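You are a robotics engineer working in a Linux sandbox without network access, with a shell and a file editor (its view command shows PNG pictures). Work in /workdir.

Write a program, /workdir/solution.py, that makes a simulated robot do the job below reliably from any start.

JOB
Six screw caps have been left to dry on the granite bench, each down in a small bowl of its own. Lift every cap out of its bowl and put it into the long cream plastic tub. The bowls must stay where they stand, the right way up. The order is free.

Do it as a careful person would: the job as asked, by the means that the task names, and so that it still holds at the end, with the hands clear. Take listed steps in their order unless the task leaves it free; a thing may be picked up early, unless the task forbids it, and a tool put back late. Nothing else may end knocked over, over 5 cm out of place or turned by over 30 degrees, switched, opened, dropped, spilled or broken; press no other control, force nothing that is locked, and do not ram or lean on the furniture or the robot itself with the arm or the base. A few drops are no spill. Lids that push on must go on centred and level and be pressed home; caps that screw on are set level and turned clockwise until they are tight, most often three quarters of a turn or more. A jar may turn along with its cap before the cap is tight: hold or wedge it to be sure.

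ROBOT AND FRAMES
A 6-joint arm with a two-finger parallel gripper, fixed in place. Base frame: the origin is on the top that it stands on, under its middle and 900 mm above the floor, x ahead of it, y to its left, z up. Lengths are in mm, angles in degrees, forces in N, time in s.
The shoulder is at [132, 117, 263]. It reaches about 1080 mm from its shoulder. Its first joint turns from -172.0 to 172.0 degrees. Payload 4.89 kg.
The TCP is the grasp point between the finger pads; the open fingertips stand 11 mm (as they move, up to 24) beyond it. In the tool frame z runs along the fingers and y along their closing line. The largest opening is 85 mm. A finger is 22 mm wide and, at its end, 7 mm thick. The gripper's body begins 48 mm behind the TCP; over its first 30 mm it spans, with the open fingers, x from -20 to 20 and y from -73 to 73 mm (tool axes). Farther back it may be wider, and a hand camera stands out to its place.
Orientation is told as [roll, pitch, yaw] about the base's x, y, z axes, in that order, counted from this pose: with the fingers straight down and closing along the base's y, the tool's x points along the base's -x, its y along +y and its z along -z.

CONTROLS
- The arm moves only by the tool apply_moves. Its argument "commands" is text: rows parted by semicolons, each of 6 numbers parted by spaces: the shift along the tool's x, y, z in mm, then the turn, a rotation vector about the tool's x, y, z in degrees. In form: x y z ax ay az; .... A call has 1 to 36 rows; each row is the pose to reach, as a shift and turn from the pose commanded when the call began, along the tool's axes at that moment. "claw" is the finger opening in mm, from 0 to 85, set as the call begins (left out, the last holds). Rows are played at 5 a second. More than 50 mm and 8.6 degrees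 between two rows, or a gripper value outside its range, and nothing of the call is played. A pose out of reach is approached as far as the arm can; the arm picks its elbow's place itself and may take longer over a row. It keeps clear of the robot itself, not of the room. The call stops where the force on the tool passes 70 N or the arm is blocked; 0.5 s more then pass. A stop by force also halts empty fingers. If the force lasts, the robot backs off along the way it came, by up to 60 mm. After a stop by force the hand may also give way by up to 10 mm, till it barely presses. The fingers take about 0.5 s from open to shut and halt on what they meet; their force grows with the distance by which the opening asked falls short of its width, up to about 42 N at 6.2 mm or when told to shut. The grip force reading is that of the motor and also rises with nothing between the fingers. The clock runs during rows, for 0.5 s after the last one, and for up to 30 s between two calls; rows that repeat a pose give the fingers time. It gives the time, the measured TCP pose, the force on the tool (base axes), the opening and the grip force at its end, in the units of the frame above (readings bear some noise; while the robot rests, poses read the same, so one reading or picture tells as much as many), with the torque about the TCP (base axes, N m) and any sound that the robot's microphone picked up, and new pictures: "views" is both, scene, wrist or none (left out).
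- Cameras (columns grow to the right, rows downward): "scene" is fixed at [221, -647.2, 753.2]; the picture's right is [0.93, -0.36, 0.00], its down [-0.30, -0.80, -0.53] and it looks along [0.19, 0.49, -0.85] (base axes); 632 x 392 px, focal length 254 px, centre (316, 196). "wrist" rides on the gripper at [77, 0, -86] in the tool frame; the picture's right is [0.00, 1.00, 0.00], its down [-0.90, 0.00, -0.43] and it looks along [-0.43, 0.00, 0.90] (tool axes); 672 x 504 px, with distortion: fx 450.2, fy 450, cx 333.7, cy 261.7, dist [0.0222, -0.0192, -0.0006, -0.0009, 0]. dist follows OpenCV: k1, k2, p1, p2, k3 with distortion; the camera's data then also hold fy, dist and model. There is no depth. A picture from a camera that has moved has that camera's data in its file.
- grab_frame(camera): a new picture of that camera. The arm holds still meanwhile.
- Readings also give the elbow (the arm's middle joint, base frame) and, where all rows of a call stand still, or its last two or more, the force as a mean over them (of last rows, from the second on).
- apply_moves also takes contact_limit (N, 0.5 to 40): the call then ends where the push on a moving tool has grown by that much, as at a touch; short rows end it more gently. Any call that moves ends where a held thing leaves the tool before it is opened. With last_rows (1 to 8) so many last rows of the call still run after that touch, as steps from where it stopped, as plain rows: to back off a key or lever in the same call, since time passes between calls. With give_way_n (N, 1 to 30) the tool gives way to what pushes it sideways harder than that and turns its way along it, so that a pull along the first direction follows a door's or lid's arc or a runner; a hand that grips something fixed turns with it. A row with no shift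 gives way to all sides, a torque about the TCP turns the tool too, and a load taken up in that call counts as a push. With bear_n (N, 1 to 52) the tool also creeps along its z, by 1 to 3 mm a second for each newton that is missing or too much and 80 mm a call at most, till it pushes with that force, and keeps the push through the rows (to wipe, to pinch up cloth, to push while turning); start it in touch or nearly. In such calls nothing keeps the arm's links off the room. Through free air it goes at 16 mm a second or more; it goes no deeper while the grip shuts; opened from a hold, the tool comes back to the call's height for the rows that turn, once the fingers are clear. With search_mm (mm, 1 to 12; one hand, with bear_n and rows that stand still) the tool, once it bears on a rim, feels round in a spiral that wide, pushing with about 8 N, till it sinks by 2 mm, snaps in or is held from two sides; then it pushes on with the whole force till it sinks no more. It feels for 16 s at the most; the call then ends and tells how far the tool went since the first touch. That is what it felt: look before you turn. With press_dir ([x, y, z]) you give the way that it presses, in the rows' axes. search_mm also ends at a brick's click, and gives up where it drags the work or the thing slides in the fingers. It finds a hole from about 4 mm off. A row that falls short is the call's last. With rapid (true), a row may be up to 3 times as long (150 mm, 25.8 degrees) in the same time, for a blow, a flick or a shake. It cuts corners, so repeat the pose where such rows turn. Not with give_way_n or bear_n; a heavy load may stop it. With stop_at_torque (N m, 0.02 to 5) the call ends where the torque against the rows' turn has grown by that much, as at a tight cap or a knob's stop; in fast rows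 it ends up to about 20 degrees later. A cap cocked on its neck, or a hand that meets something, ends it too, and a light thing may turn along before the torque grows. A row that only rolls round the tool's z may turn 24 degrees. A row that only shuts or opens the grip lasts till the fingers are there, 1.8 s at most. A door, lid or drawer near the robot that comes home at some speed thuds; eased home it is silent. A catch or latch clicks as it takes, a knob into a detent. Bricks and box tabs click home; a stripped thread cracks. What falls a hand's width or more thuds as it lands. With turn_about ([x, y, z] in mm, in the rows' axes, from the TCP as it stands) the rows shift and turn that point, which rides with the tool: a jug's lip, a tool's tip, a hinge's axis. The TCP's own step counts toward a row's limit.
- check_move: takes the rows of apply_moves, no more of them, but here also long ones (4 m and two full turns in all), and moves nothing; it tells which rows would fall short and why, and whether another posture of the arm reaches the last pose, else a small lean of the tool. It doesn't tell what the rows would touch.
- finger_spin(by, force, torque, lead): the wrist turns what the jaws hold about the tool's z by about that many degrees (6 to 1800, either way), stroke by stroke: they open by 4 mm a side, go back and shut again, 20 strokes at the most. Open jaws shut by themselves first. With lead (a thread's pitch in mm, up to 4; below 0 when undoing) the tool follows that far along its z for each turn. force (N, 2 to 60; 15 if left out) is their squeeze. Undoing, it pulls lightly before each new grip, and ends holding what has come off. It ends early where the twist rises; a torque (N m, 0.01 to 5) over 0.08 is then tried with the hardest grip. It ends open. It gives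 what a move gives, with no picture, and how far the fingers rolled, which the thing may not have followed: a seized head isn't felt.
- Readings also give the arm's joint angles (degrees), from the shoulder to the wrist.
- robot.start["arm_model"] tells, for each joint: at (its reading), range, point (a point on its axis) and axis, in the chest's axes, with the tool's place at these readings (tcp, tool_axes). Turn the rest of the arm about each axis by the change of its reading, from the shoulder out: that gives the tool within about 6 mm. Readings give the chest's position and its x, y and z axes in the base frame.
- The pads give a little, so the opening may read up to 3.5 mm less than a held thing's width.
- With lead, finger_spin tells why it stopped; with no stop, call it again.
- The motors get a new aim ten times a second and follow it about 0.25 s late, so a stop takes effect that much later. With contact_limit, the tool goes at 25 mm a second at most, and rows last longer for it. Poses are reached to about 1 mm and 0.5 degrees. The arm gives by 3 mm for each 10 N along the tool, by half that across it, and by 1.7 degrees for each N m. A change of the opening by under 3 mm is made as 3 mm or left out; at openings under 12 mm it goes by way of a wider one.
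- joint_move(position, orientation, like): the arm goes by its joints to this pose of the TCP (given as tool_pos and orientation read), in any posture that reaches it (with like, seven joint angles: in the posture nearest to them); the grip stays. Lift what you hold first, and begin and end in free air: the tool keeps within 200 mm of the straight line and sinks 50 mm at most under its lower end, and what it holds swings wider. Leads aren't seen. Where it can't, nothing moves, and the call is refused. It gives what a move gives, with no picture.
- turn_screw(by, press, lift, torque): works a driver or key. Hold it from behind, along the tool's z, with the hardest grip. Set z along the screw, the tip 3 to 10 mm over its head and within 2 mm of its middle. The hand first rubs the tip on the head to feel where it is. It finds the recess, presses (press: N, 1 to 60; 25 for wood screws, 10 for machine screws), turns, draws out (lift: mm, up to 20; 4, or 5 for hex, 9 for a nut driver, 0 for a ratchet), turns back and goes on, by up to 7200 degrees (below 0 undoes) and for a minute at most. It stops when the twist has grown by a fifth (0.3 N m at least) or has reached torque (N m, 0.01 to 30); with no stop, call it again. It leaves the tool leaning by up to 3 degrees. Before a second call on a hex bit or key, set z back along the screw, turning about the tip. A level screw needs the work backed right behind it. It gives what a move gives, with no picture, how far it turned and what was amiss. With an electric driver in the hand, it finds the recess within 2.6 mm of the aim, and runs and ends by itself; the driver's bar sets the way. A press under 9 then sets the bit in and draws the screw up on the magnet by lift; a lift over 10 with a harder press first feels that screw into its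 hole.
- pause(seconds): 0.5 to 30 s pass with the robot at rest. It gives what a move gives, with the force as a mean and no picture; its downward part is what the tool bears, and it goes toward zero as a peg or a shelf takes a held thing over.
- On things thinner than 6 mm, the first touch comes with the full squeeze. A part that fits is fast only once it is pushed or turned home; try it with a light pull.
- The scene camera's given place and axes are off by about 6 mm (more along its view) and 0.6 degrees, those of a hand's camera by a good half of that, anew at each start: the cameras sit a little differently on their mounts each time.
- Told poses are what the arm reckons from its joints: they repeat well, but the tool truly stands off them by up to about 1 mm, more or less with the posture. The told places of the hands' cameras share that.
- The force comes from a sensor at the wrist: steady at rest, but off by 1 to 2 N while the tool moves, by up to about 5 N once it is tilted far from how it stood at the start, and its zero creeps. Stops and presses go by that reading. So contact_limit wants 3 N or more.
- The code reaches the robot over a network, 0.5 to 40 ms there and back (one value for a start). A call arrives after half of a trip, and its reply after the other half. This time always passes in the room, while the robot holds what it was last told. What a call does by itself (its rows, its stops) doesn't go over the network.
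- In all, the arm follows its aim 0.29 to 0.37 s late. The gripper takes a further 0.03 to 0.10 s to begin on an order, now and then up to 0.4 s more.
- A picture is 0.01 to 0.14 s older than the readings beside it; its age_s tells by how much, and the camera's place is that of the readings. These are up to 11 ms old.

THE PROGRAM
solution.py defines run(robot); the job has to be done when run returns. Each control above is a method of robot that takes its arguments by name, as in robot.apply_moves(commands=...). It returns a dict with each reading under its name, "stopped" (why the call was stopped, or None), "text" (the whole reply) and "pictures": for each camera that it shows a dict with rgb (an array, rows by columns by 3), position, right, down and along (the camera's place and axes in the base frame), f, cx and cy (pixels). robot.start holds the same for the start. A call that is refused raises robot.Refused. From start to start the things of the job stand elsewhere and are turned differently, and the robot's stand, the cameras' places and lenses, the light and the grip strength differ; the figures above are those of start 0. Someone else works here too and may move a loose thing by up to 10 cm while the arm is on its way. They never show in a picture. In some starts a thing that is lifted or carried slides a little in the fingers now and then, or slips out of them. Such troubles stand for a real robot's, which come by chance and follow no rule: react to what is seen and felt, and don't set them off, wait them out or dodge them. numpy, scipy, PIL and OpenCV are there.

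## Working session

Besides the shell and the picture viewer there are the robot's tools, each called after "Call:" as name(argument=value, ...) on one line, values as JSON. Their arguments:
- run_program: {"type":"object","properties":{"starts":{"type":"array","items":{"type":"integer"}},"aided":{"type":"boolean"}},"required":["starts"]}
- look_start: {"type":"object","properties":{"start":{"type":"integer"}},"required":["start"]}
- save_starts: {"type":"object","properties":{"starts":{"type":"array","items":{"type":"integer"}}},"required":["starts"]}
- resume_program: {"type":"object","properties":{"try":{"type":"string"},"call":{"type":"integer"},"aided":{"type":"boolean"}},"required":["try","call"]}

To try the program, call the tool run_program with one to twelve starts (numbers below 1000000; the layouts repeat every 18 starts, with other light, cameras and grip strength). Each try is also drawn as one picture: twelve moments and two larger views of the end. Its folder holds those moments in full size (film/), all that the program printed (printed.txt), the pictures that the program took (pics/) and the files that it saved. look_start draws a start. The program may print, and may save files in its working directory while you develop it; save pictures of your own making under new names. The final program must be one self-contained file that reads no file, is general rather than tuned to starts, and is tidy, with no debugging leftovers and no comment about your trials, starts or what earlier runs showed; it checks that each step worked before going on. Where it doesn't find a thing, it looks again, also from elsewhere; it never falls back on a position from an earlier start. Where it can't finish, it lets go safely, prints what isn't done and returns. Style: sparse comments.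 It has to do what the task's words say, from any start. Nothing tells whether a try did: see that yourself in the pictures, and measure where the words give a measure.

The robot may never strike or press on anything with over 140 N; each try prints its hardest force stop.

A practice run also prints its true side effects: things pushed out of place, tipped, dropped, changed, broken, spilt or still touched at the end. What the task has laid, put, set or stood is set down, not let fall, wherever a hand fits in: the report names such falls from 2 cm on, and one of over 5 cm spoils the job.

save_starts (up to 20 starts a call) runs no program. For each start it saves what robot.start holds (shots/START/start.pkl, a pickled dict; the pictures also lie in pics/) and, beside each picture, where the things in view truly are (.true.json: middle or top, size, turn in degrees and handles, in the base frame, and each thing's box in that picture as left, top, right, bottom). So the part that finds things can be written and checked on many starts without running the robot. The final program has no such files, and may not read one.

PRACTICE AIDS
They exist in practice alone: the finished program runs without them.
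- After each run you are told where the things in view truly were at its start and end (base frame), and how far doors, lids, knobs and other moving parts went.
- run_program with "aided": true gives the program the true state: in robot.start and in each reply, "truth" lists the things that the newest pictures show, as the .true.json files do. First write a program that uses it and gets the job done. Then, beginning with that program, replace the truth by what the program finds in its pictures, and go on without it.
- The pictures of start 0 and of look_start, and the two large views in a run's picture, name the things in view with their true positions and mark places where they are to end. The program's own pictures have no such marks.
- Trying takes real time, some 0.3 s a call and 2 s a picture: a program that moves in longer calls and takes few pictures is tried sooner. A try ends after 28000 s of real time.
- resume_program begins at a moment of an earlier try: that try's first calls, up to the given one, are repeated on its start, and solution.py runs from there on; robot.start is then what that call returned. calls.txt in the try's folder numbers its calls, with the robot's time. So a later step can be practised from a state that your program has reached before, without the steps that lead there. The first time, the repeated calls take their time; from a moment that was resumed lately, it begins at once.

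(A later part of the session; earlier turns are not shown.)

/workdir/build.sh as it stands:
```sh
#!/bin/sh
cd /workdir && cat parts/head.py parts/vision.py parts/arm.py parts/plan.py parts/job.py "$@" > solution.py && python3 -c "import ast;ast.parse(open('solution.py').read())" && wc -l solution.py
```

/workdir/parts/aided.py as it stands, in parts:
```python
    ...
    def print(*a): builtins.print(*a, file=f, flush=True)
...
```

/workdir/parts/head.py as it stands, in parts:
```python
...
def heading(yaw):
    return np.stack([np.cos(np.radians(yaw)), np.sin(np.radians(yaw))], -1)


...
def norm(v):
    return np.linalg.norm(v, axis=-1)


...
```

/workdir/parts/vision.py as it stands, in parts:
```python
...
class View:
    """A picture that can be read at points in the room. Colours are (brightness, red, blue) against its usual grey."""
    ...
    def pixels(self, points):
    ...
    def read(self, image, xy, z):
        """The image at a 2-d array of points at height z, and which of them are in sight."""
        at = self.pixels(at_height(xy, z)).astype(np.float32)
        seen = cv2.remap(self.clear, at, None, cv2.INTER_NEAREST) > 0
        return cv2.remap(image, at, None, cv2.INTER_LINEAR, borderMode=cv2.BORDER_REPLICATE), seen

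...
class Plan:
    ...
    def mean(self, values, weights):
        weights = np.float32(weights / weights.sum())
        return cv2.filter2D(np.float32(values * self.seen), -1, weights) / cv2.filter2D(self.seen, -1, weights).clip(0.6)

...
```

```bash
cd /workdir && cat parts/arm.py parts/plan.py parts/job.py
```

```text
class Arm:
    """Keeps the commanded pose, from which the rows of a move are counted."""

    def __init__(self, robot):
        self.robot = robot
        self.reply = robot.start
        self.pos, self.axes = self.measured()
        model = robot.start["arm_model"]
        point, axis = np.array(model["point"]), np.array(model["axis"])
        links = np.diff(point, axis=0)
        self.base = point[0] + robot.start["chest position"]
        self.offset = (point[5] - point[0]) @ axis[1]
        self.span = norm(links - np.outer(links @ axis[1], axis[1]))[2:4].sum()
        self.wrist = abs((point[6] - point[4]) @ axis[5])
        self.hand = (model["tcp"] - point[5]) @ axis[6]

    def measured(self):
        turn = Rotation.from_euler("xyz", self.reply["orientation"], degrees=True)
        return np.array(self.reply["tool_pos"], float), turn.as_matrix() @ DOWN

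    @property
    def width(self):
        return self.reply["gripper_width"]

    def bearing(self, xy):
        d = xy - self.base[:2]
        return np.degrees(np.arctan2(d[..., 1], d[..., 0]))

    def reaches(self, pos, yaw, pitch=0.0):
        along = tool_axes(yaw, pitch)[..., 2]
        wrist = pos - self.hand * along - self.base
        swing = np.degrees(np.arctan2(wrist[..., 1], wrist[..., 0])
                           - np.arcsin(np.minimum(self.offset / norm(wrist[..., :2]), 1)))
        across = at_height(heading(swing + 90), 0.0)
        outward = np.cross(along, across)
        forearm_end = wrist - self.offset * across - self.wrist * outward / norm(outward)[..., None]
        return (norm(forearm_end) < self.span - 6) & (np.abs(wrap(yaw - swing)) < 165)

    def play(self, poses, **options):
        """Run through (position, axes) poses; gives the reason for a stop, or None."""
        rows = [np.r_[self.axes.T @ (p - self.pos), Rotation.from_matrix(self.axes.T @ r).as_rotvec(degrees=True)]
                for p, r in poses]
        text = ";".join(" ".join(f"{v:.3f}" for v in row) for row in rows)
        self.reply = self.robot.apply_moves(commands=text, **options)
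        pos, axes = self.measured()
        self.pos, self.axes = poses[-1]
        miss, twist = pos - self.pos, Rotation.from_matrix(self.axes.T @ axes).as_rotvec()
        self.pos = self.pos + miss * (1.0 if self.reply["stopped"] or norm(miss) > 2 else 0.2)
        self.axes = self.axes @ Rotation.from_rotvec(twist * (1.0 if norm(twist) > 0.02 else 0.1)).as_matrix()
        return self.reply["stopped"] or ("fell short" if norm(miss) > 4 or norm(twist) > 0.05 else None)

    def path(self, pos, yaw, pitch, step):
        """Positions, yaws and pitches along a straight move, with the wrist turning the way its joint allows."""
        _, pitch0, yaw0 = Rotation.from_matrix(self.axes @ DOWN).as_euler("xyz", degrees=True)
        yaw, pitch = yaw0 if yaw is None else yaw, pitch0 if pitch is None else pitch
        middle0, middle1 = self.bearing(self.pos[:2]) - 10, self.bearing(pos[:2]) - 10
        turn = wrap(yaw - middle1) - wrap(yaw0 - middle0) + wrap(middle1 - middle0)
        count = int(np.ceil(max(norm(pos - self.pos) / step, np.hypot(turn, pitch - pitch0) / 7.5, 1)))
        shares = np.arange(1, count + 1) / count
        if step > 10:
            shares = np.r_[0.3 / count, shares[:-1], 1 - 0.3 / count, 1, 1]
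        return self.pos + shares[:, None] * (pos - self.pos), yaw0 + shares * turn, pitch0 + shares * (pitch - pitch0)

    def move(self, pos, yaw=None, pitch=None, step=35.0, **options):
        points, yaws, pitches = self.path(np.asarray(pos, float), yaw, pitch, step)
        poses = list(zip(points, tool_axes(yaws, pitches)))
        rows = 20 if np.ptp(yaws) > 150 else 36
        for i in range(0, len(poses), rows):
            stop = self.play(poses[i:i + rows], **options)
            if stop:
                return stop
        return None

    def travel(self, pos, yaw, pitch=0.0, **options):
        """A move through free air; where the way is out of reach, the hand turns nearer to the base."""
        if not self.reaches(*self.path(pos, yaw, pitch, 20.0))[3:].all():
            via = at_height(pos[:2], max(pos[2], self.pos[2]))
            while norm(via[:2]) > 600 and not self.reaches(via, self.bearing(via[:2])):
                via[:2] -= 10 * heading(self.bearing(via[:2]))
            stop = self.move(via, None, 0.0, **options) or self.move(via, yaw)
            if stop:
                return stop
        return self.move(pos, yaw, pitch, **options)

    def rise(self, z, **options):
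        return self.move(at_height(self.pos[:2], max(z, self.pos[2])), **options)

    def lower(self, z, step):
        """Go down to z, or till the hand touches something."""
        return self.move(at_height(self.pos[:2], z), step=step, contact_limit=4)

    def grip(self, opening):
        return self.play([(self.pos, self.axes)] * 3, claw=float(opening))


def grip_height(radius):
    """How far above a cap's lower edge the fingertips hold it."""
    return 8.5 if radius > 20 else 7.0


class Spots:
    """The ways in which the hand can set a cap of one size down in the tub."""

    def __init__(self, arm, tub, radius):
        self.radius = radius
        uv = np.stack(np.meshgrid(np.arange(-76, 77, 4.0), np.arange(-32, 33, 4.0)), -1).reshape(-1, 2)
        wall = -box_distance(uv, TUB_HALF - 7, TUB_CORNER - 5) - radius
        uv, wall = uv[wall >= 0], wall[wall >= 0]
        xy = tub.world(uv)
        outline = hand_outline(2 * radius + 5)
        options = []
        for closing in range(0, 180, 15):
            best = np.tile([np.inf, 0, 0, 0], (len(uv), 1))
            for yaw in (tub.yaw + closing - 90, tub.yaw + closing + 90):
                off_line = wrap(yaw - arm.bearing(tub.xy))
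                for lean in (0, 5, 10, 15, 20, 27, 35):
                    pitch = -lean if abs(off_line) < 90 else lean
                    axes = tool_axes(yaw, pitch)
                    tips = at_height(xy, TUB_FLOOR + grip_height(radius))
                    tcp = tips - tip_length(2 * radius) * axes[:, 2]
                    tilt_cost = lean * (0.1 + radius / 80)
                    able = arm.reaches(tcp, yaw, pitch) & arm.reaches(tcp + [0, 0, 100], yaw, pitch) & (best[:, 0] > tilt_cost)
                    if pitch < -10 or not able.any():
                        continue
                    points = tips[able, None] + outline @ axes.T
                    room = -tub.distance(points[..., :2]) - TUB_WALL - 0.07 * (TUB_RIM - points[..., 2]).clip(0)
                    below = (TUB_RIM + 1 - points[..., 2]).clip(0)
                    lift = (below * (room < 2)).max(1)
                    roomy = (below * (room < 5)).max(1)
                    cost = 2 * lift + 0.3 * roomy + tilt_cost + 0.01 * abs(off_line)
                    found = np.column_stack([cost, lift, np.full_like(cost, yaw), np.full_like(cost, pitch)])
                    best[able] = np.where((cost < best[able, 0])[:, None], found, best[able])
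            best[:, 0] += 0.3 * (4 - wall).clip(0) ** 2
            options.append(np.column_stack([best, uv, np.full(len(uv), closing)]))
        options = np.vstack(options)
        options = options[(options[:, 0] < options[:, 0].min() + 40) & (options[:, 1] < 35)]
        self.cost, self.lift, self.yaw, self.pitch = options[:, :4].T
        self.uv, self.closing = options[:, 4:6], heading(options[:, 6])


def crowding(uv, closing, radius, other_uv, other_radius):
    """Cost of setting a cap down while another already lies in the tub."""
    du, dv = other_uv[..., 0] - uv[..., 0], other_uv[..., 1] - uv[..., 1]
    apart = np.hypot(du, dv)
    gap = apart - radius - other_radius
    along = (np.abs(du * closing[..., 0] + dv * closing[..., 1]) - radius - 9.5).clip(0)
    aside = (np.abs(dv * closing[..., 0] - du * closing[..., 1]) - 11).clip(0)
    finger_gap = np.hypot(along, aside) - other_radius
    beside = np.interp(gap, [-40, -3, 1, 3, 6], [120, 70, 8, 2, 0]) + np.interp(finger_gap, [-20, -2, 1, 3, 6], [28, 20, 6, 2, 0])
    stacked = 30 + apart if other_radius > 20 else np.inf
    return np.where(apart < other_radius - 12, np.minimum(beside, stacked), beside)


def plan_packing(spots, lying, radii, held=None):
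    """Order and spots for the caps still to come, by coordinate descent from random layouts."""
    rng = np.random.default_rng(0)
    fixed = {r: s.cost + sum(crowding(s.uv, s.closing, r, uv, other) for uv, other in lying) for r, s in spots.items()}
    best = (np.inf, None)
    for _ in range(25 * len(radii)):
        order = list(rng.permutation(radii))
        if held:
            order.insert(0, order.pop(order.index(held)))
        choice = [rng.integers(len(fixed[r])) for r in order]
        for _ in range(6):
            before = list(choice)
            for i in rng.permutation(len(order)):
                r, s = order[i], spots[order[i]]
                cost = fixed[r].copy()
                for j, (other, k) in enumerate(zip(order, choice)):
                    if j < i:
                        cost += crowding(s.uv, s.closing, r, spots[other].uv[k], other)
                    elif j > i:
                        cost += crowding(spots[other].uv[k], spots[other].closing[k], other, s.uv, r)
                choice[i] = int(cost.argmin())
            if choice == before:
                break
        plan = list(zip(order, choice))
        total = sum(fixed[r][k] + sum(crowding(spots[r].uv[k], spots[r].closing[k], r, spots[o].uv[m], o) for o, m in plan[:i])
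                    for i, (r, k) in enumerate(plan))
        if total < best[0]:
            best = (total, plan)
    return best[1]



def open_width(radius):
    return 2 * radius + (6 if radius > 20 else 10)


class Job:
    """What is known of the bench, and the steps of the work. Caps in the tub are kept in the tub's own axes."""

    def __init__(self, robot):
        self.robot, self.arm = robot, Arm(robot)
        self.mount = np.zeros(6)
        self.site = self.tub = self.held = None
        self.held_width = self.held_below = 0.0
        self.bowls, self.waiting, self.lying = [], [], []

    def missing(self):
        return [r for r, count in CAP_COUNTS.items() for _ in range(count - sum(c.radius == r for c in self.lying))]

    def check(self, stop=None):
        if self.held and self.arm.width < self.held_width - 4:
            self.held = None
            raise Setback("a cap slipped out of the fingers")
        if stop:
            raise Setback(f"the arm stopped: {stop}")

    def look(self):
        picture = self.robot.grab_frame(camera="wrist")["pictures"]["wrist"]
        (pos, axes), width = self.arm.measured(), self.arm.width
        hand = [pos + (solid + [0, 0, tip_length(width)]) @ axes.T for solid in hand_solids(width, self.held)]
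        return View(picture, self.mount, hand)

    def look_at(self, xy, z, turn=0.0):
        """Aim the hand camera at xy from height z, leaning the hand where the place is far away."""
        arm, outward = self.arm, self.arm.bearing(xy)
        yaw, ahead = outward + turn, 16 if self.held else 22
        for lean in range(0, 1 if turn else 26, 5):
            eye = tool_axes(yaw, -lean) @ CAMERA
            pos = at_height(xy - eye[:2] - heading(yaw) * (z + eye[2] - TUB_RIM) * np.tan(np.radians(ahead + lean)), z)
            if arm.reaches(pos, yaw, -lean):
                break
        while not arm.reaches(pos, yaw, -lean) and norm(pos[:2]) > 500:
            pos[:2] -= 5 * heading(outward)
        self.check(arm.travel(pos, yaw, -lean, **({} if self.held else {"claw": 85.0})))
        return self.look()

    def overviews(self):
        """Wide views of the bench, from more and more places for as long as they are asked for."""
        yield View(self.robot.start["pictures"]["scene"])
        for bearing in (self.arm.bearing(self.arm.pos[:2]), 0, -35, 35, -70):
            self.check(self.arm.travel(at_height(self.arm.base[:2] + 500 * heading(bearing), OVERVIEW_Z), bearing))
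            yield View(self.robot.grab_frame(camera="scene")["pictures"]["scene"])
            yield self.look()

    def loose_caps(self, view, centre, half):
        """The caps in sight that are not in the tub; the bowls in sight are noted on the way."""
        bowls = find_bowls(view, centre, half + 30)
        self.bowls = bowls + [old for old in self.bowls if all(norm(old - new) > 100 for new in bowls)]
        caps = []
        for cap in find_caps(view, centre, half, BOWL_FLOOR + CAP_HEIGHT):
            in_bowl = any(norm(cap.xy - bowl) < 25 for bowl in bowls)
            cap = levelled(view, cap)
            strayed = self.tub and cap.score > 0.8 and cap.top > 9 and cap.radius in self.missing()
            if (in_bowl and cap.score > 0.7 or strayed) and not (self.tub and self.tub.distance(cap.xy) < 0):
                caps.append(cap)
        return caps

    def survey(self, xy, turn=0.0):
        for cap in self.loose_caps(self.look_at(xy, SURVEY_Z, turn), xy, 350):
            self.waiting = [old for old in self.waiting if norm(old.xy - cap.xy) > 25] + [cap]

    def find_site(self):
        """Find the group of bowls and the caps in them."""
        for view in self.overviews():
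            bowls = np.reshape(find_bowls(view, np.zeros(2), REACH), (-1, 2))
            groups = sorted((bowls[norm(bowls - bowl) < 220] for bowl in bowls), key=len)
            if not groups or len(groups[-1]) < 4:
                continue
            self.site = groups[-1].mean(0)
            self.check(self.arm.move(at_height(self.site, SURVEY_Z)))
            for turn in (0, 0, 60, -60):
                self.survey(self.site, turn)
                if self.waiting:
                    self.site = np.mean([cap.xy for cap in self.waiting], 0)
                if len(self.waiting) >= len(self.missing()):
                    break
            if self.waiting:
                return
        raise Setback("no bowls with caps were found")

    def calibrate(self):
        """Find how the hand camera sits on its mount, by looking at the same caps from several sides."""
        for middle in sorted(self.waiting, key=lambda cap: norm(cap.xy - self.site)):
            views = [self.look_at(self.site, SURVEY_Z)]
            for turn, z in ((80, 110), (0, 200), (-80, 110)):
                self.check(self.arm.travel(at_height(middle.xy, z), self.arm.bearing(middle.xy) + turn))
                views.append(self.look())
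            seen = [(view, cap) for view in views
                    for cap in find_caps(view, self.site, 250, BOWL_FLOOR + CAP_HEIGHT) if cap.score > 0.8]
            sightings = [[(view, cap) for view, cap in seen if norm(cap.xy - first.xy) < 20]
                         for source, first in seen if source is views[0]]
            if max(map(len, sightings), default=0) >= len(views):
                mount, miss = fit_mount(sightings)
                if miss < 4:
                    self.mount = mount
                    return
        raise Setback("the views of the caps don't agree")

    def see_tub(self, xy):
        """Measure the tub that stands near xy, and what lies in it; tells whether it was there."""
        for z in (TUB_VIEW_Z, SURVEY_Z, TUB_VIEW_Z):
            view = self.look_at(xy, z)
            for guess, _ in find_tubs(view, xy, 170):
                tub, support, firm = fit_tub(view, guess)
                if support < 0.75:
                    continue
                if self.tub:
                    tub.yaw = self.tub.yaw + wrap(2 * (tub.yaw - self.tub.yaw)) / 2
                if firm and norm(tub.xy - xy) < 40 or self.tub and self.tub.matches(tub, 8):
                    self.tub = tub if firm else self.tub
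                    self.count_lying(view)
                    return True
                xy = tub.xy
                break
        return False

    def find_tub(self):
        if self.tub and self.see_tub(self.tub.xy):
            return
        for view in self.overviews():
            guesses = [(score - norm(tub.xy - self.site) / 5000, tub.xy) for tub, score in find_tubs(view, np.zeros(2), REACH)]
            for score, xy in sorted(guesses, key=lambda guess: -guess[0]):
                if score > 0.35 and xy[0] > STAND_HALF[0] and self.see_tub(xy):
                    return
        raise Setback("the tub was not found")

    def count_lying(self, view):
        """Bring the list of caps in the tub up to date. One that isn't seen is kept unless its place is plainly empty."""
        tub = self.tub
        seen = [levelled(view, cap) for cap in find_caps(view, tub.xy, 120, TUB_FLOOR + CAP_HEIGHT) if cap.score > 0.6]
        seen = [replace(cap, xy=tub.local(cap.xy)) for cap in seen if tub.distance(cap.xy) < -10]
        apart = np.reshape([min(norm(old.xy - new.xy) + 100 * (old.radius != new.radius) + abs(old.top - new.top), 45)
                            for old in self.lying for new in seen], (len(self.lying), len(seen)))
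        matched = [i for i, j in zip(*linear_sum_assignment(apart)) if apart[i, j] < 45]
        for i, old in enumerate(self.lying):
            xy = tub.world(old.xy)
            colours, shown = view.read(view.colours, xy + 0.5 * old.radius * ring(12)[None], old.top)
            over_rim = xy + (view.origin[:2] - xy) * (TUB_RIM - old.top) / (view.origin[2] - old.top)
            empty = shown.all() and tub.distance(over_rim) < -5 and np.median(norm(colours[..., 1:])) < 0.22
            if i not in matched and not empty:
                seen.append(old)
        self.lying = [cap for r, count in CAP_COUNTS.items() for cap in [c for c in seen if c.radius == r][:count]]

    def search(self):
        """Look for caps outside the tub: in the bowls, and all about while some are missing."""
        self.survey(self.site)
        if not self.waiting and self.missing():
            self.find_tub()
        for share in (0.5, 0.0, 0.9):
            for turn in (0, 90, -90):
                if not self.waiting and self.missing():
                    self.survey(self.site + share * (self.tub.xy - self.site), turn)

    def plan(self, held=None, barred=()):
        """The size of the cap that goes in next, the spots for that size and the index of the best."""
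        radii = self.missing()
        radii += [held] if held and held not in radii else []
        spots = {r: Spots(self.arm, self.tub, r) for r in set(radii)}
        for uv in barred:
            spots[held].cost += 100 * (norm(spots[held].uv - uv) < 15)
        radius, index = plan_packing(spots, [(cap.xy, cap.radius) for cap in self.lying], radii, held)[0]
        return radius, spots[radius], index

    def next_cap(self):
        radius = self.plan()[0] if self.missing() else None
        return min(self.waiting, key=lambda cap: (cap.radius != radius, norm(cap.xy - self.tub.xy)))

    def grasp_yaw(self, cap):
        """The turn of the hand that leaves most room to bowls, tub, other caps and the robot's stand."""
        turns = np.arange(-90, 91, 10.0)
        yaws = self.arm.bearing(cap.xy) + turns
        points = at_height(cap.xy, cap.top - 7) + hand_outline(open_width(cap.radius)) @ tool_axes(yaws).transpose(0, 2, 1)
        xy, z = points[..., :2], points[..., 2]
        gaps = [np.where(z < TUB_RIM + 3, self.tub.distance(xy), np.inf)]
        gaps += [np.where(z < other.top + 3, norm(xy - other.xy) - other.radius, np.inf) for other in self.waiting]
        off_centre = np.zeros(2)
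        for bowl in self.bowls:
            if norm(bowl - cap.xy) < 35:
                off_centre = bowl - cap.xy
            else:
                gaps.append(np.where(z < BOWL_RIM + 3, norm(xy - bowl) - BOWL_RADIUS, np.inf))
        room = np.min(gaps, (0, 2)).clip(max=8) - (np.abs(heading(yaws + 90) @ off_centre) - 3).clip(0)
        room += 0.1 * box_distance(xy, STAND_HALF).min(1).clip(max=60) - 0.02 * np.abs(turns)
        return yaws[(room + 100 * self.arm.reaches(np.tile(at_height(cap.xy, LOOK_Z), (len(yaws), 1)), yaws)).argmax()]

    def aim_at(self, cap):
        """Bring the open hand over the cap, till a look from close by finds it under the fingers."""
        z, yaw = LOOK_Z, self.grasp_yaw(cap)
        for _ in range(6):
            self.check(self.arm.travel(at_height(cap.xy, z), yaw, claw=open_width(cap.radius)))
            near = [c for c in self.loose_caps(self.look(), cap.xy, 120) if c.radius == cap.radius]
            if not near:
                break
            before, cap = cap, min(near, key=lambda c: norm(c.xy - cap.xy))
            shift = norm(cap.xy - before.xy)
            self.waiting = [other for other in self.waiting if norm(other.xy - cap.xy) > 15]
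            if z == AIM_Z and shift < 4:
                return cap
            if z == LOOK_Z:
                yaw = self.grasp_yaw(cap)
            z = AIM_Z if shift < 25 else LOOK_Z
        raise Setback("a cap was not where it had been seen")

    def pick(self, cap):
        arm = self.arm
        self.waiting.remove(cap)
        cap = self.aim_at(cap)
        opening, foot = open_width(cap.radius), cap.top - CAP_HEIGHT
        self.check(arm.move(at_height(cap.xy, AIM_Z)))
        touch = (arm.lower(cap.top + tip_length(opening) + 6, 5) or
                 arm.lower(foot + grip_height(cap.radius) + tip_length(2 * cap.radius) - (2 if cap.radius > 20 else 0), 1))
        if touch:
            if arm.pos[2] - tip_length(opening) > cap.top - 2:
                raise Setback("the fingers met something above the cap")
            arm.rise(arm.pos[2] + 0.5)
        arm.grip(2 * cap.radius - 8)
        if abs(arm.width - 2 * cap.radius) > 4:
            arm.grip(opening)
            raise Setback("the fingers didn't close on the cap")
        self.held, self.held_width, self.held_below = cap, arm.width, arm.pos[2] - cap.top + CAP_HEIGHT / 2
        self.check(arm.rise(CARRY_Z, step=20))

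    def tub_stands_still(self):
        """Whether the rim is seen where it should be; None if too little of it is in sight."""
        tub, support, _ = fit_tub(self.look(), self.tub)
        return support > 0.7 and self.tub.matches(tub, 4) if support else None

    def release(self):
        self.arm.grip(self.held_width + 5.5)
        self.held = None
        self.arm.rise(self.arm.pos[2] + 100, step=20)

    def place(self):
        arm, cap = self.arm, self.held
        barred, measured = [], False
        for _ in range(6):
            _, spots, i = self.plan(cap.radius, barred)
            uv, yaw, pitch, lift = spots.uv[i], spots.yaw[i], spots.pitch[i], spots.lift[i]
            goal = at_height(self.tub.world(uv), TUB_FLOOR + CAP_HEIGHT / 2) - self.held_below * tool_axes(yaw, pitch)[:, 2]
            self.check(arm.travel(goal + [0, 0, 100], yaw, pitch))
            still = self.tub_stands_still()
            if still or measured and still is None:
                stack = max([c.top - TUB_FLOOR for c in self.lying if norm(c.xy - uv) < c.radius + cap.radius - 3], default=0)
                rest = goal[2] + max(lift, stack)
                if not arm.lower(rest + 10, 4):
                    arm.lower(goal[2] + (lift or -8), 1)
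                self.check()
                if arm.pos[2] < rest + 12:
                    self.lying.append(replace(cap, xy=uv, top=TUB_FLOOR + stack + CAP_HEIGHT))
                    self.release()
                    return
                barred.append(uv)
                self.check(arm.rise(CARRY_Z, step=20))
            self.find_tub()
            measured = True
        raise Setback("no place was found for a cap in the tub")

    def put_back(self):
        cap = self.held
        self.arm.rise(CARRY_Z + 30)
        self.arm.travel(at_height(cap.xy, CARRY_Z), self.grasp_yaw(cap))
        rest = cap.top - CAP_HEIGHT / 2 + self.held_below
        if not self.arm.lower(rest + 10, 4):
            self.arm.lower(rest - 10, 1)
        self.release()

    def work(self):
        self.find_site()
        self.calibrate()
        self.find_tub()
        setbacks = 0
        while True:
            if not self.held and not self.waiting:
                self.search()
                if not self.waiting:
                    return
            try:
                if not self.held:
                    self.pick(self.next_cap())
                self.place()
                self.find_tub()
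            except (Setback, self.robot.Refused) as reason:
                setbacks += 1
                if setbacks > 12:
                    raise
                print(f"Looking again: {reason}.")
                where = self.arm.pos[:2]
                self.arm.rise(CARRY_Z + 30, step=20)
                if not self.held:
                    self.survey(where)
                    self.find_tub()


def run(robot):
    job = Job(robot)
    try:
        job.work()
    except (Setback, robot.Refused) as reason:
        print(f"Giving up: {reason}.")
        if job.held:
            job.put_back()
        job.arm.rise(TUB_VIEW_Z)
    left = max(len(job.missing()), len(job.waiting))
    print(f"Not done: {left} of the six caps are not in the tub." if left else "All six caps are in the tub.")
```

```bash
cd /workdir && cat parts/trace.py parts/drops.py t_re.py
```

```text
import builtins as _b, time as _t
_f = open('dbg.txt', 'w')
np.set_printoptions(precision=1, suppress=True, linewidth=200)
def _p(*a): _b.print(*a, file=_f, flush=True)
def _c(c): return 'r%d %s top%.1f s%.2f' % (c.radius, c.xy, c.top, c.score) if isinstance(c, Cap) else [_c(x) for x in c] if isinstance(c, list) else c
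def _trace(cls, name, after):
    inner = getattr(cls, name)
    def outer(self, *a, **k):
        try:
            r = inner(self, *a, **k)
        except Exception as e:
            _p(name, 'RAISED', repr(e)); raise
        _p(name, after(self, r, a, k)); return r
    setattr(cls, name, outer)
_trace(Arm, 'play', lambda s, r, a, k: 't%.0f %s %s F%s w%s %s %s %s' % (s.reply['time_s'], s.reply['tool_pos'], s.reply['orientation'], s.reply['force'], s.width, k, r or '', s.reply.get('sound', '')))
_trace(Job, 'loose_caps', lambda s, r, a, k: _c(r))
_trace(Job, 'calibrate', lambda s, r, a, k: s.mount)
_trace(Job, 'see_tub', lambda s, r, a, k: (r, s.tub, _c(s.lying)))
_trace(Job, 'tub_stands_still', lambda s, r, a, k: r)
_trace(Job, 'plan', lambda s, r, a, k: (r[0], r[1].uv[r[2]], 'lift %.1f yaw %.0f pitch %.0f' % (r[1].lift[r[2]], r[1].yaw[r[2]], r[1].pitch[r[2]])))
_trace(Job, 'pick', lambda s, r, a, k: (_c(s.held), s.held_width, s.held_below))


def run(robot):
    import pickle
    job = Job(robot); arm = job.arm; known = {}; log = []
    grab = robot.grab_frame
    def grabbing(**k):
        r = grab(**k)
        for t in r.get('truth', []):
            if 'size' in t: known[t['name'] if t['name'].endswith((' cap', ' lid')) else (t['name'], round(t['centre'][0] / 60), round(t['centre'][1] / 60))] = dict(t, at=r['time_s'])
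        return r
    robot.grab_frame = grabbing
    job.find_site(); job.calibrate(); job.find_tub()
    rng = np.random.default_rng(int(robot.start['pictures']['scene']['f'] * 1000))
    homes = np.array([c.xy for c in job.waiting]); site = job.site.copy()
    first = job.look_at(site, SURVEY_Z)
    pack = lambda v: dict(picture=v.picture, clear=v.clear)
    for k in range(11):
        if not job.waiting: break
        cap = min(job.waiting, key=lambda c: norm(c.xy - job.tub.xy) + 400 * rng.random())
        try: job.pick(cap)
        except Setback as e:
            arm.rise(160); continue
        cap = job.held
        name = min((n for n in known if isinstance(n, str) and known[n]['size'][2] < 70), key=lambda n: norm(known[n]['centre'][:2] - cap.xy))
        z = (130, 100)[k % 2]
        p = cap.xy + rng.uniform(0.05, 0.55) * (job.tub.xy + rng.uniform(-50, 50, 2) - cap.xy)
        arm.travel(at_height(p, z), arm.bearing(p) + rng.uniform(-40, 40))
        arm.play([(arm.pos + at_height(30 * i * heading(arm.bearing(p)), 0), arm.axes) for i in (1, 2, 2)], claw=85.0); job.held = None
        arm.rise(160); views = [job.look_at(p, SURVEY_Z)]
        xy = np.array(known[name]['centre'][:2])
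        if norm(xy - p) < 250 and known[name]['centre'][2] > 0:
            for turn in (0, 80):
                yaw = arm.bearing(xy) + turn
                arm.travel(at_height(xy + 45 * heading(yaw), 150), yaw); views.append(job.look())
        log.append(dict(name=name, z=z, drop=p, cap=(cap.xy, cap.radius, cap.colour), known=dict(known), views=[pack(v) for v in views], now=arm.reply['time_s']))
        for c in job.loose_caps(views[0], p, 300):
            if any(norm(c.xy - h) < 12 for h in homes) and all(norm(c.xy - w.xy) > 25 for w in job.waiting): job.waiting.append(c)
    pickle.dump(dict(log=log, mount=job.mount, homes=homes, tub=(job.tub.xy, job.tub.yaw), first=pack(first), scene=robot.start['pictures']['scene']), open('drops.pkl', 'wb'))
import sys,json,glob,time,re,pickle
exec(open('parts/head.py').read()+open('parts/vision.py').read()+open('parts/arm.py').read()+open('parts/plan.py').read()+open('parts/job.py').read())
np.set_printoptions(precision=2,suppress=True,linewidth=200)
def mount_of(run):
    l=[l for l in open(run+'/dbg.txt') if l.startswith('calibrate')][0]
    return np.array(l[l.index('[')+1:l.index(']')].split(),float)
def view_of(run,n,width=85,held=False,mount=None):
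    p=json.load(open(f'{run}/pics/{n:03d}_wrist.json')); p={k:(np.array(v,float) if isinstance(v,list) else v) for k,v in p.items()}
    p['rgb']=cv2.imread(f'{run}/pics/{n:03d}_wrist.png')[:,:,::-1].copy()
    y=p['right']; z=0.9*p['along']-0.43*p['down']; z/=norm(z); axes=np.stack([np.cross(y,z),y,z],1); pos=p['position']-axes@CAMERA
    hid=[pos+(s+[0,0,tip_length(width)])@axes.T for s in hand_solids(width,held)]
    v=View(p,mount_of(run) if mount is None else mount,hid); v.tcp=pos; return v
def draw(v,outlines):
    im=np.ascontiguousarray(v.picture['rgb'][:,:,::-1]); im[v.clear==0]//=2
    for P,c in outlines: cv2.polylines(im,[v.pixels(P).astype(np.int32)],True,c)
    return im
def pics_between(run,t0,t1):
    files=sorted(f for f in glob.glob(run+'/pics/*.png') if '/000_' not in f)
    times=[float(l.split()[1]) for l in open(run+'/calls.txt') if 'grab' in l]
    return [int(f.split('/')[-1].split('_')[0]) for f,t in zip(files,times) if t0<=t<=t1 and 'wrist' in f]
```

```bash
cd /workdir && sed -i "s/at=r\['time_s'\]/at=arm.reply['time_s']/" parts/drops.py && ./build.sh parts/trace.py parts/drops.py && ls runs | tail -5
```

```text
885 solution.py
009_start210
010_start301
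010_start302
010_start303
010_start304
```

Call:
run_program(starts=[301], aided=true)

```text
start 301: the program ran to its end; ended at 242 s after 133 calls; force stops 0; side effects: sweetener/cap was dropped, not set down; honey bottle/cap was dropped, not set down; fabric softener bottle/cap was dropped, not set down; sweetener bottle cap was let fall 9 cm into its place; honey bottle cap was let fall 8 cm into its place; fabric softener bottle cap was let fall 9 cm into its place; picture: runs/011_start301/film.png
truly, at the start (base frame, mm): strawberry jam jar lid middle [301.0, -237.0, 15.0], turned -45.0 degrees; food tub middle [589.0, -722.0, 30.0], turned 139.0 degrees; peanut butter jar lid middle [400.0, -336.0, 15.0], turned -45.0 degrees; sweetener bottle cap middle [205.0, -332.0, 15.0], turned -45.0 degrees; honey bottle cap middle [304.0, -431.0, 15.0], turned -45.0 degrees; soy sauce bottle cap middle [403.0, -530.0, 15.0], turned -45.0 degrees; fabric softener bottle cap middle [499.0, -435.0, 15.0], turned -45.0 degrees; bowl middle [400.0, -336.0, 26.0], turned -45.0 degrees; bowl middle [301.0, -237.0, 26.0], turned -45.0 degrees; bowl middle [304.0, -431.0, 24.0], turned -45.0 degrees; bowl middle [205.0, -332.0, 24.0], turned -45.0 degrees; bowl middle [499.0, -435.0, 26.0], turned -45.0 degrees; bowl middle [403.0, -530.0, 26.0], turned -45.0 degrees; bowl middle [163.0, -502.0, 27.0], turned -45.0 degrees; boiled potato middle [302.0, -621.0, 25.0], turned -42.0 degrees; saucer middle [290.0, -643.0, 11.0], turned -45.0 degrees
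truly, at the end (base frame, mm): strawberry jam jar lid middle [346.0, -302.0, 60.0], turned 127.0 degrees; food tub middle [589.0, -722.0, 30.0], turned 139.0 degrees; peanut butter jar lid middle [418.0, -443.0, 8.0], turned 20.0 degrees; sweetener bottle cap middle [262.0, -389.0, 18.0], turned 43.0 degrees; honey bottle cap middle [418.0, -539.0, 25.0], turned -76.0 degrees; soy sauce bottle cap middle [402.0, -530.0, 15.0], turned -45.0 degrees; fabric softener bottle cap middle [471.0, -562.0, 8.0], turned -15.0 degrees; bowl middle [400.0, -336.0, 26.0], turned -45.0 degrees; bowl middle [301.0, -236.0, 26.0], turned -45.0 degrees; bowl middle [304.0, -431.0, 24.0], turned -45.0 degrees; bowl middle [205.0, -332.0, 24.0], turned -45.0 degrees; bowl middle [499.0, -435.0, 26.0], turned -45.0 degrees; bowl middle [403.0, -530.0, 26.0], turned -45.0 degrees; bowl middle [163.0, -502.0, 27.0], turned -45.0 degrees; boiled potato middle [302.0, -621.0, 25.0], turned -42.0 degrees; saucer middle [290.0, -643.0, 11.0], turned -45.0 degrees
```

View /workdir/runs/011_start301/film.png

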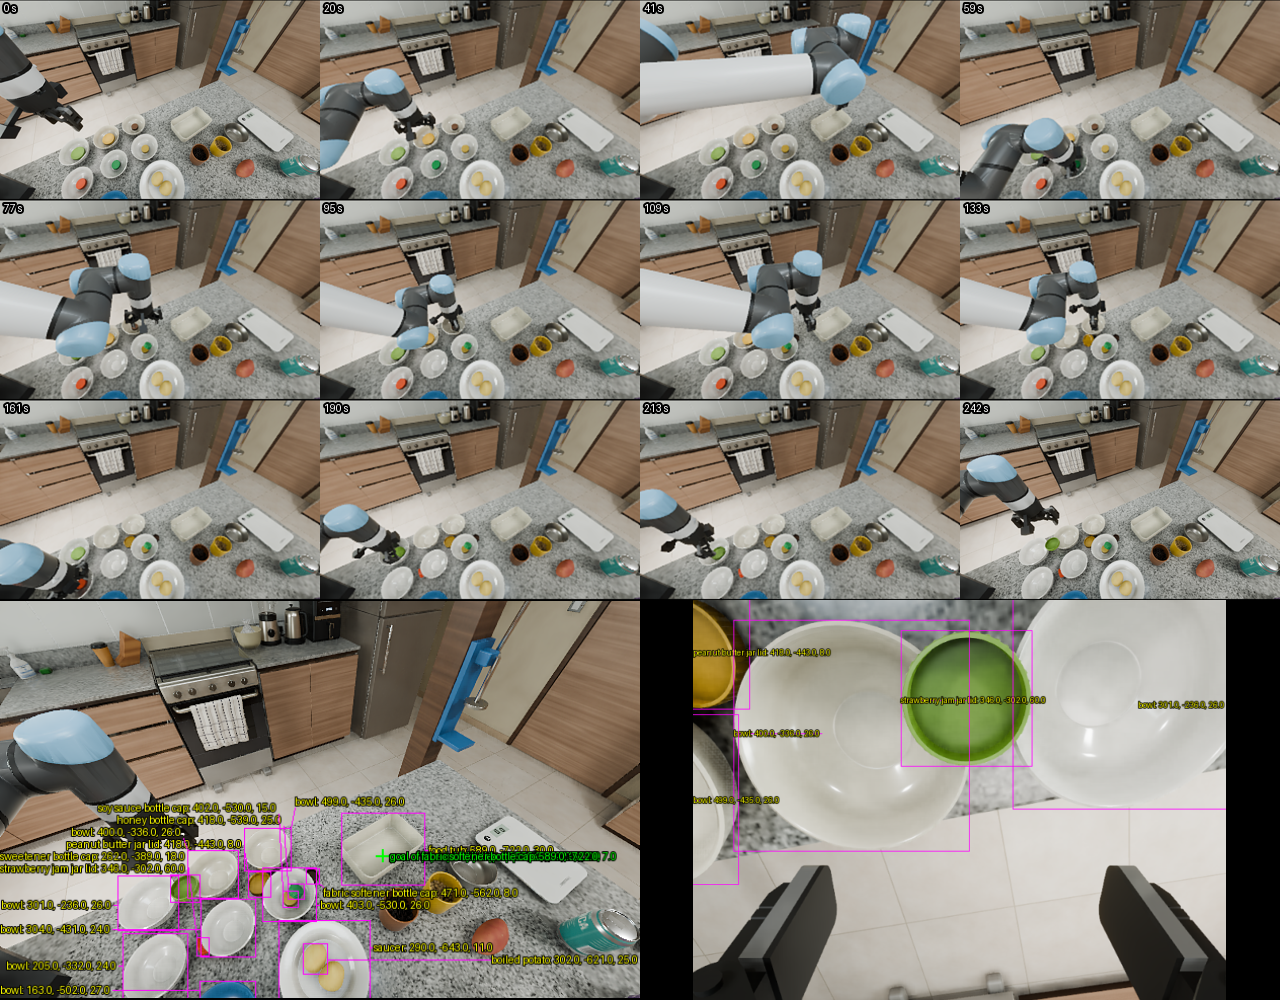

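```bash
cd /workdir && ls runs/011_start301 && cat > t_drop.py <<'E'
exec(open('t_re.py').read())
def load(run):
    d=pickle.load(open(run+'/drops.pkl','rb'))
    def mk(p):
        v=View(p['picture'],d['mount']); 
        v.clear=p['clear']
        red, green, blue = np.log(v.rgb + 10).transpose(2, 0, 1)
        v.colours = np.dstack([0.4 * np.log(v.rgb.mean(2) + 10), red - green, blue - green])
        lit = (v.colours[..., 0] > np.percentile(v.colours[..., 0], 40)) & (v.clear > 0)
        v.colours -= np.median(v.colours[lit], 0)
        return v
    d['first']=mk(d['first'])
    for l in d['log']: l['views']=[mk(p) for p in l['views']]
    return d
if __name__=='__main__':
  for run in sys.argv[1:]:
    d=load(run); rows=[]
    for l in d['log']:
        t=l['known'][l['name']]; c=np.array(t['centre'])
        near=np.min(norm(d['homes']-c[:2]))
        print(run[-3:],l['name'][:10],'r',l['cap'][1],'z',l['z'],'drop',l['drop'].round(),'dropnear %.0f'%np.min(norm(d['homes']-l['drop'])),'->',c,'near %.0f'%near,{k:v for k,v in t.items() if k not in('name','centre','box','size','at')})
        tiles=[]
        for v in l['views']:
            p=v.pixels(c).astype(int); s=int(70*450/norm(c-v.origin))
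            im=cv2.copyMakeBorder(v.picture['rgb'][:,:,::-1],600,600,600,600,cv2.BORDER_CONSTANT)
            p=(p+600).clip(s,[672+1200-s,504+1200-s]); tiles.append(cv2.resize(im[p[1]-s:p[1]+s,p[0]-s:p[0]+s],(200,200)))
        while len(tiles)<3: tiles.append(np.zeros((200,200,3),np.uint8))
        rows.append(np.vstack(tiles))
    cv2.imwrite('v/drop_%s.png'%run[-3:],np.hstack(rows))
E
python3 t_drop.py runs/011_start301
```

```text
calls.txt
dbg.txt
drops.pkl
film
film.png
pics
printed.txt
solution.py
301 honey bott r 18.0 z 130 drop [ 434. -538.] dropnear 37 -> [ 418. -539.   25.] near 22 {'yaw': -76.0, 'tilt': 45, 'foot_top_z': [2.0, 48.0]}
301 fabric sof r 18.0 z 130 drop [ 523. -499.] dropnear 71 -> [ 471. -562.    8.] near 80 {'yaw': -15.0, 'tilt': 180, 'foot_top_z': [0.0, 16.0]}
301 peanut but r 29.0 z 100 drop [ 451. -415.] dropnear 51 -> [ 418. -443.    8.] near 82 {'yaw': 20.0, 'tilt': 180, 'foot_top_z': [0.0, 15.0]}
301 sweetener  r 18.0 z 130 drop [ 247. -375.] dropnear 63 -> [ 262. -389.   18.] near 56 {'yaw': 43.0, 'tilt': 89, 'foot_top_z': [-6.0, 42.0]}
301 strawberry r 29.0 z 100 drop [ 317. -264.] dropnear 34 -> [ 301. -238.   15.] near 4 {'yaw': 112.0, 'tilt': 180, 'foot_top_z': [7.0, 22.0]}
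301 strawberry r 29.0 z 130 drop [ 342. -298.] dropnear 64 -> [ 346. -302.   60.] near 59 {'yaw': 127.0, 'tilt': 180, 'foot_top_z': [52.0, 67.0]}
```

View /workdir/v/drop_301.png

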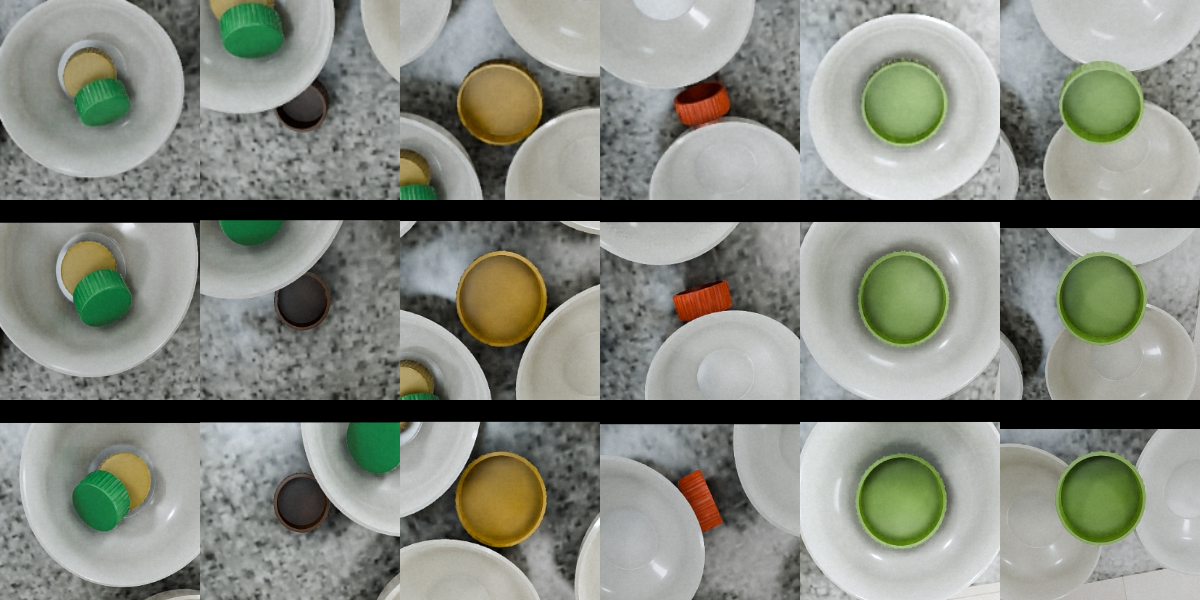

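```bash
cd /workdir && python3 - <<'E'
s=open('parts/drops.py').read()
s=s.replace("for turn in (0, 80):","for turn in (-85, 0, 85):").replace("xy + 45 * heading(yaw), 150","xy + 20 * heading(yaw), 150").replace("rng.uniform(0.05, 0.55)","rng.uniform(0.05, 0.7)")
s=s.replace("cap=(cap.xy, cap.radius, cap.colour)","cap=(cap.xy, cap.radius, cap.colour), bowls=list(job.bowls)")
open('parts/drops.py','w').write(s)
E
./build.sh parts/trace.py parts/drops.py
```

```text
885 solution.py
```

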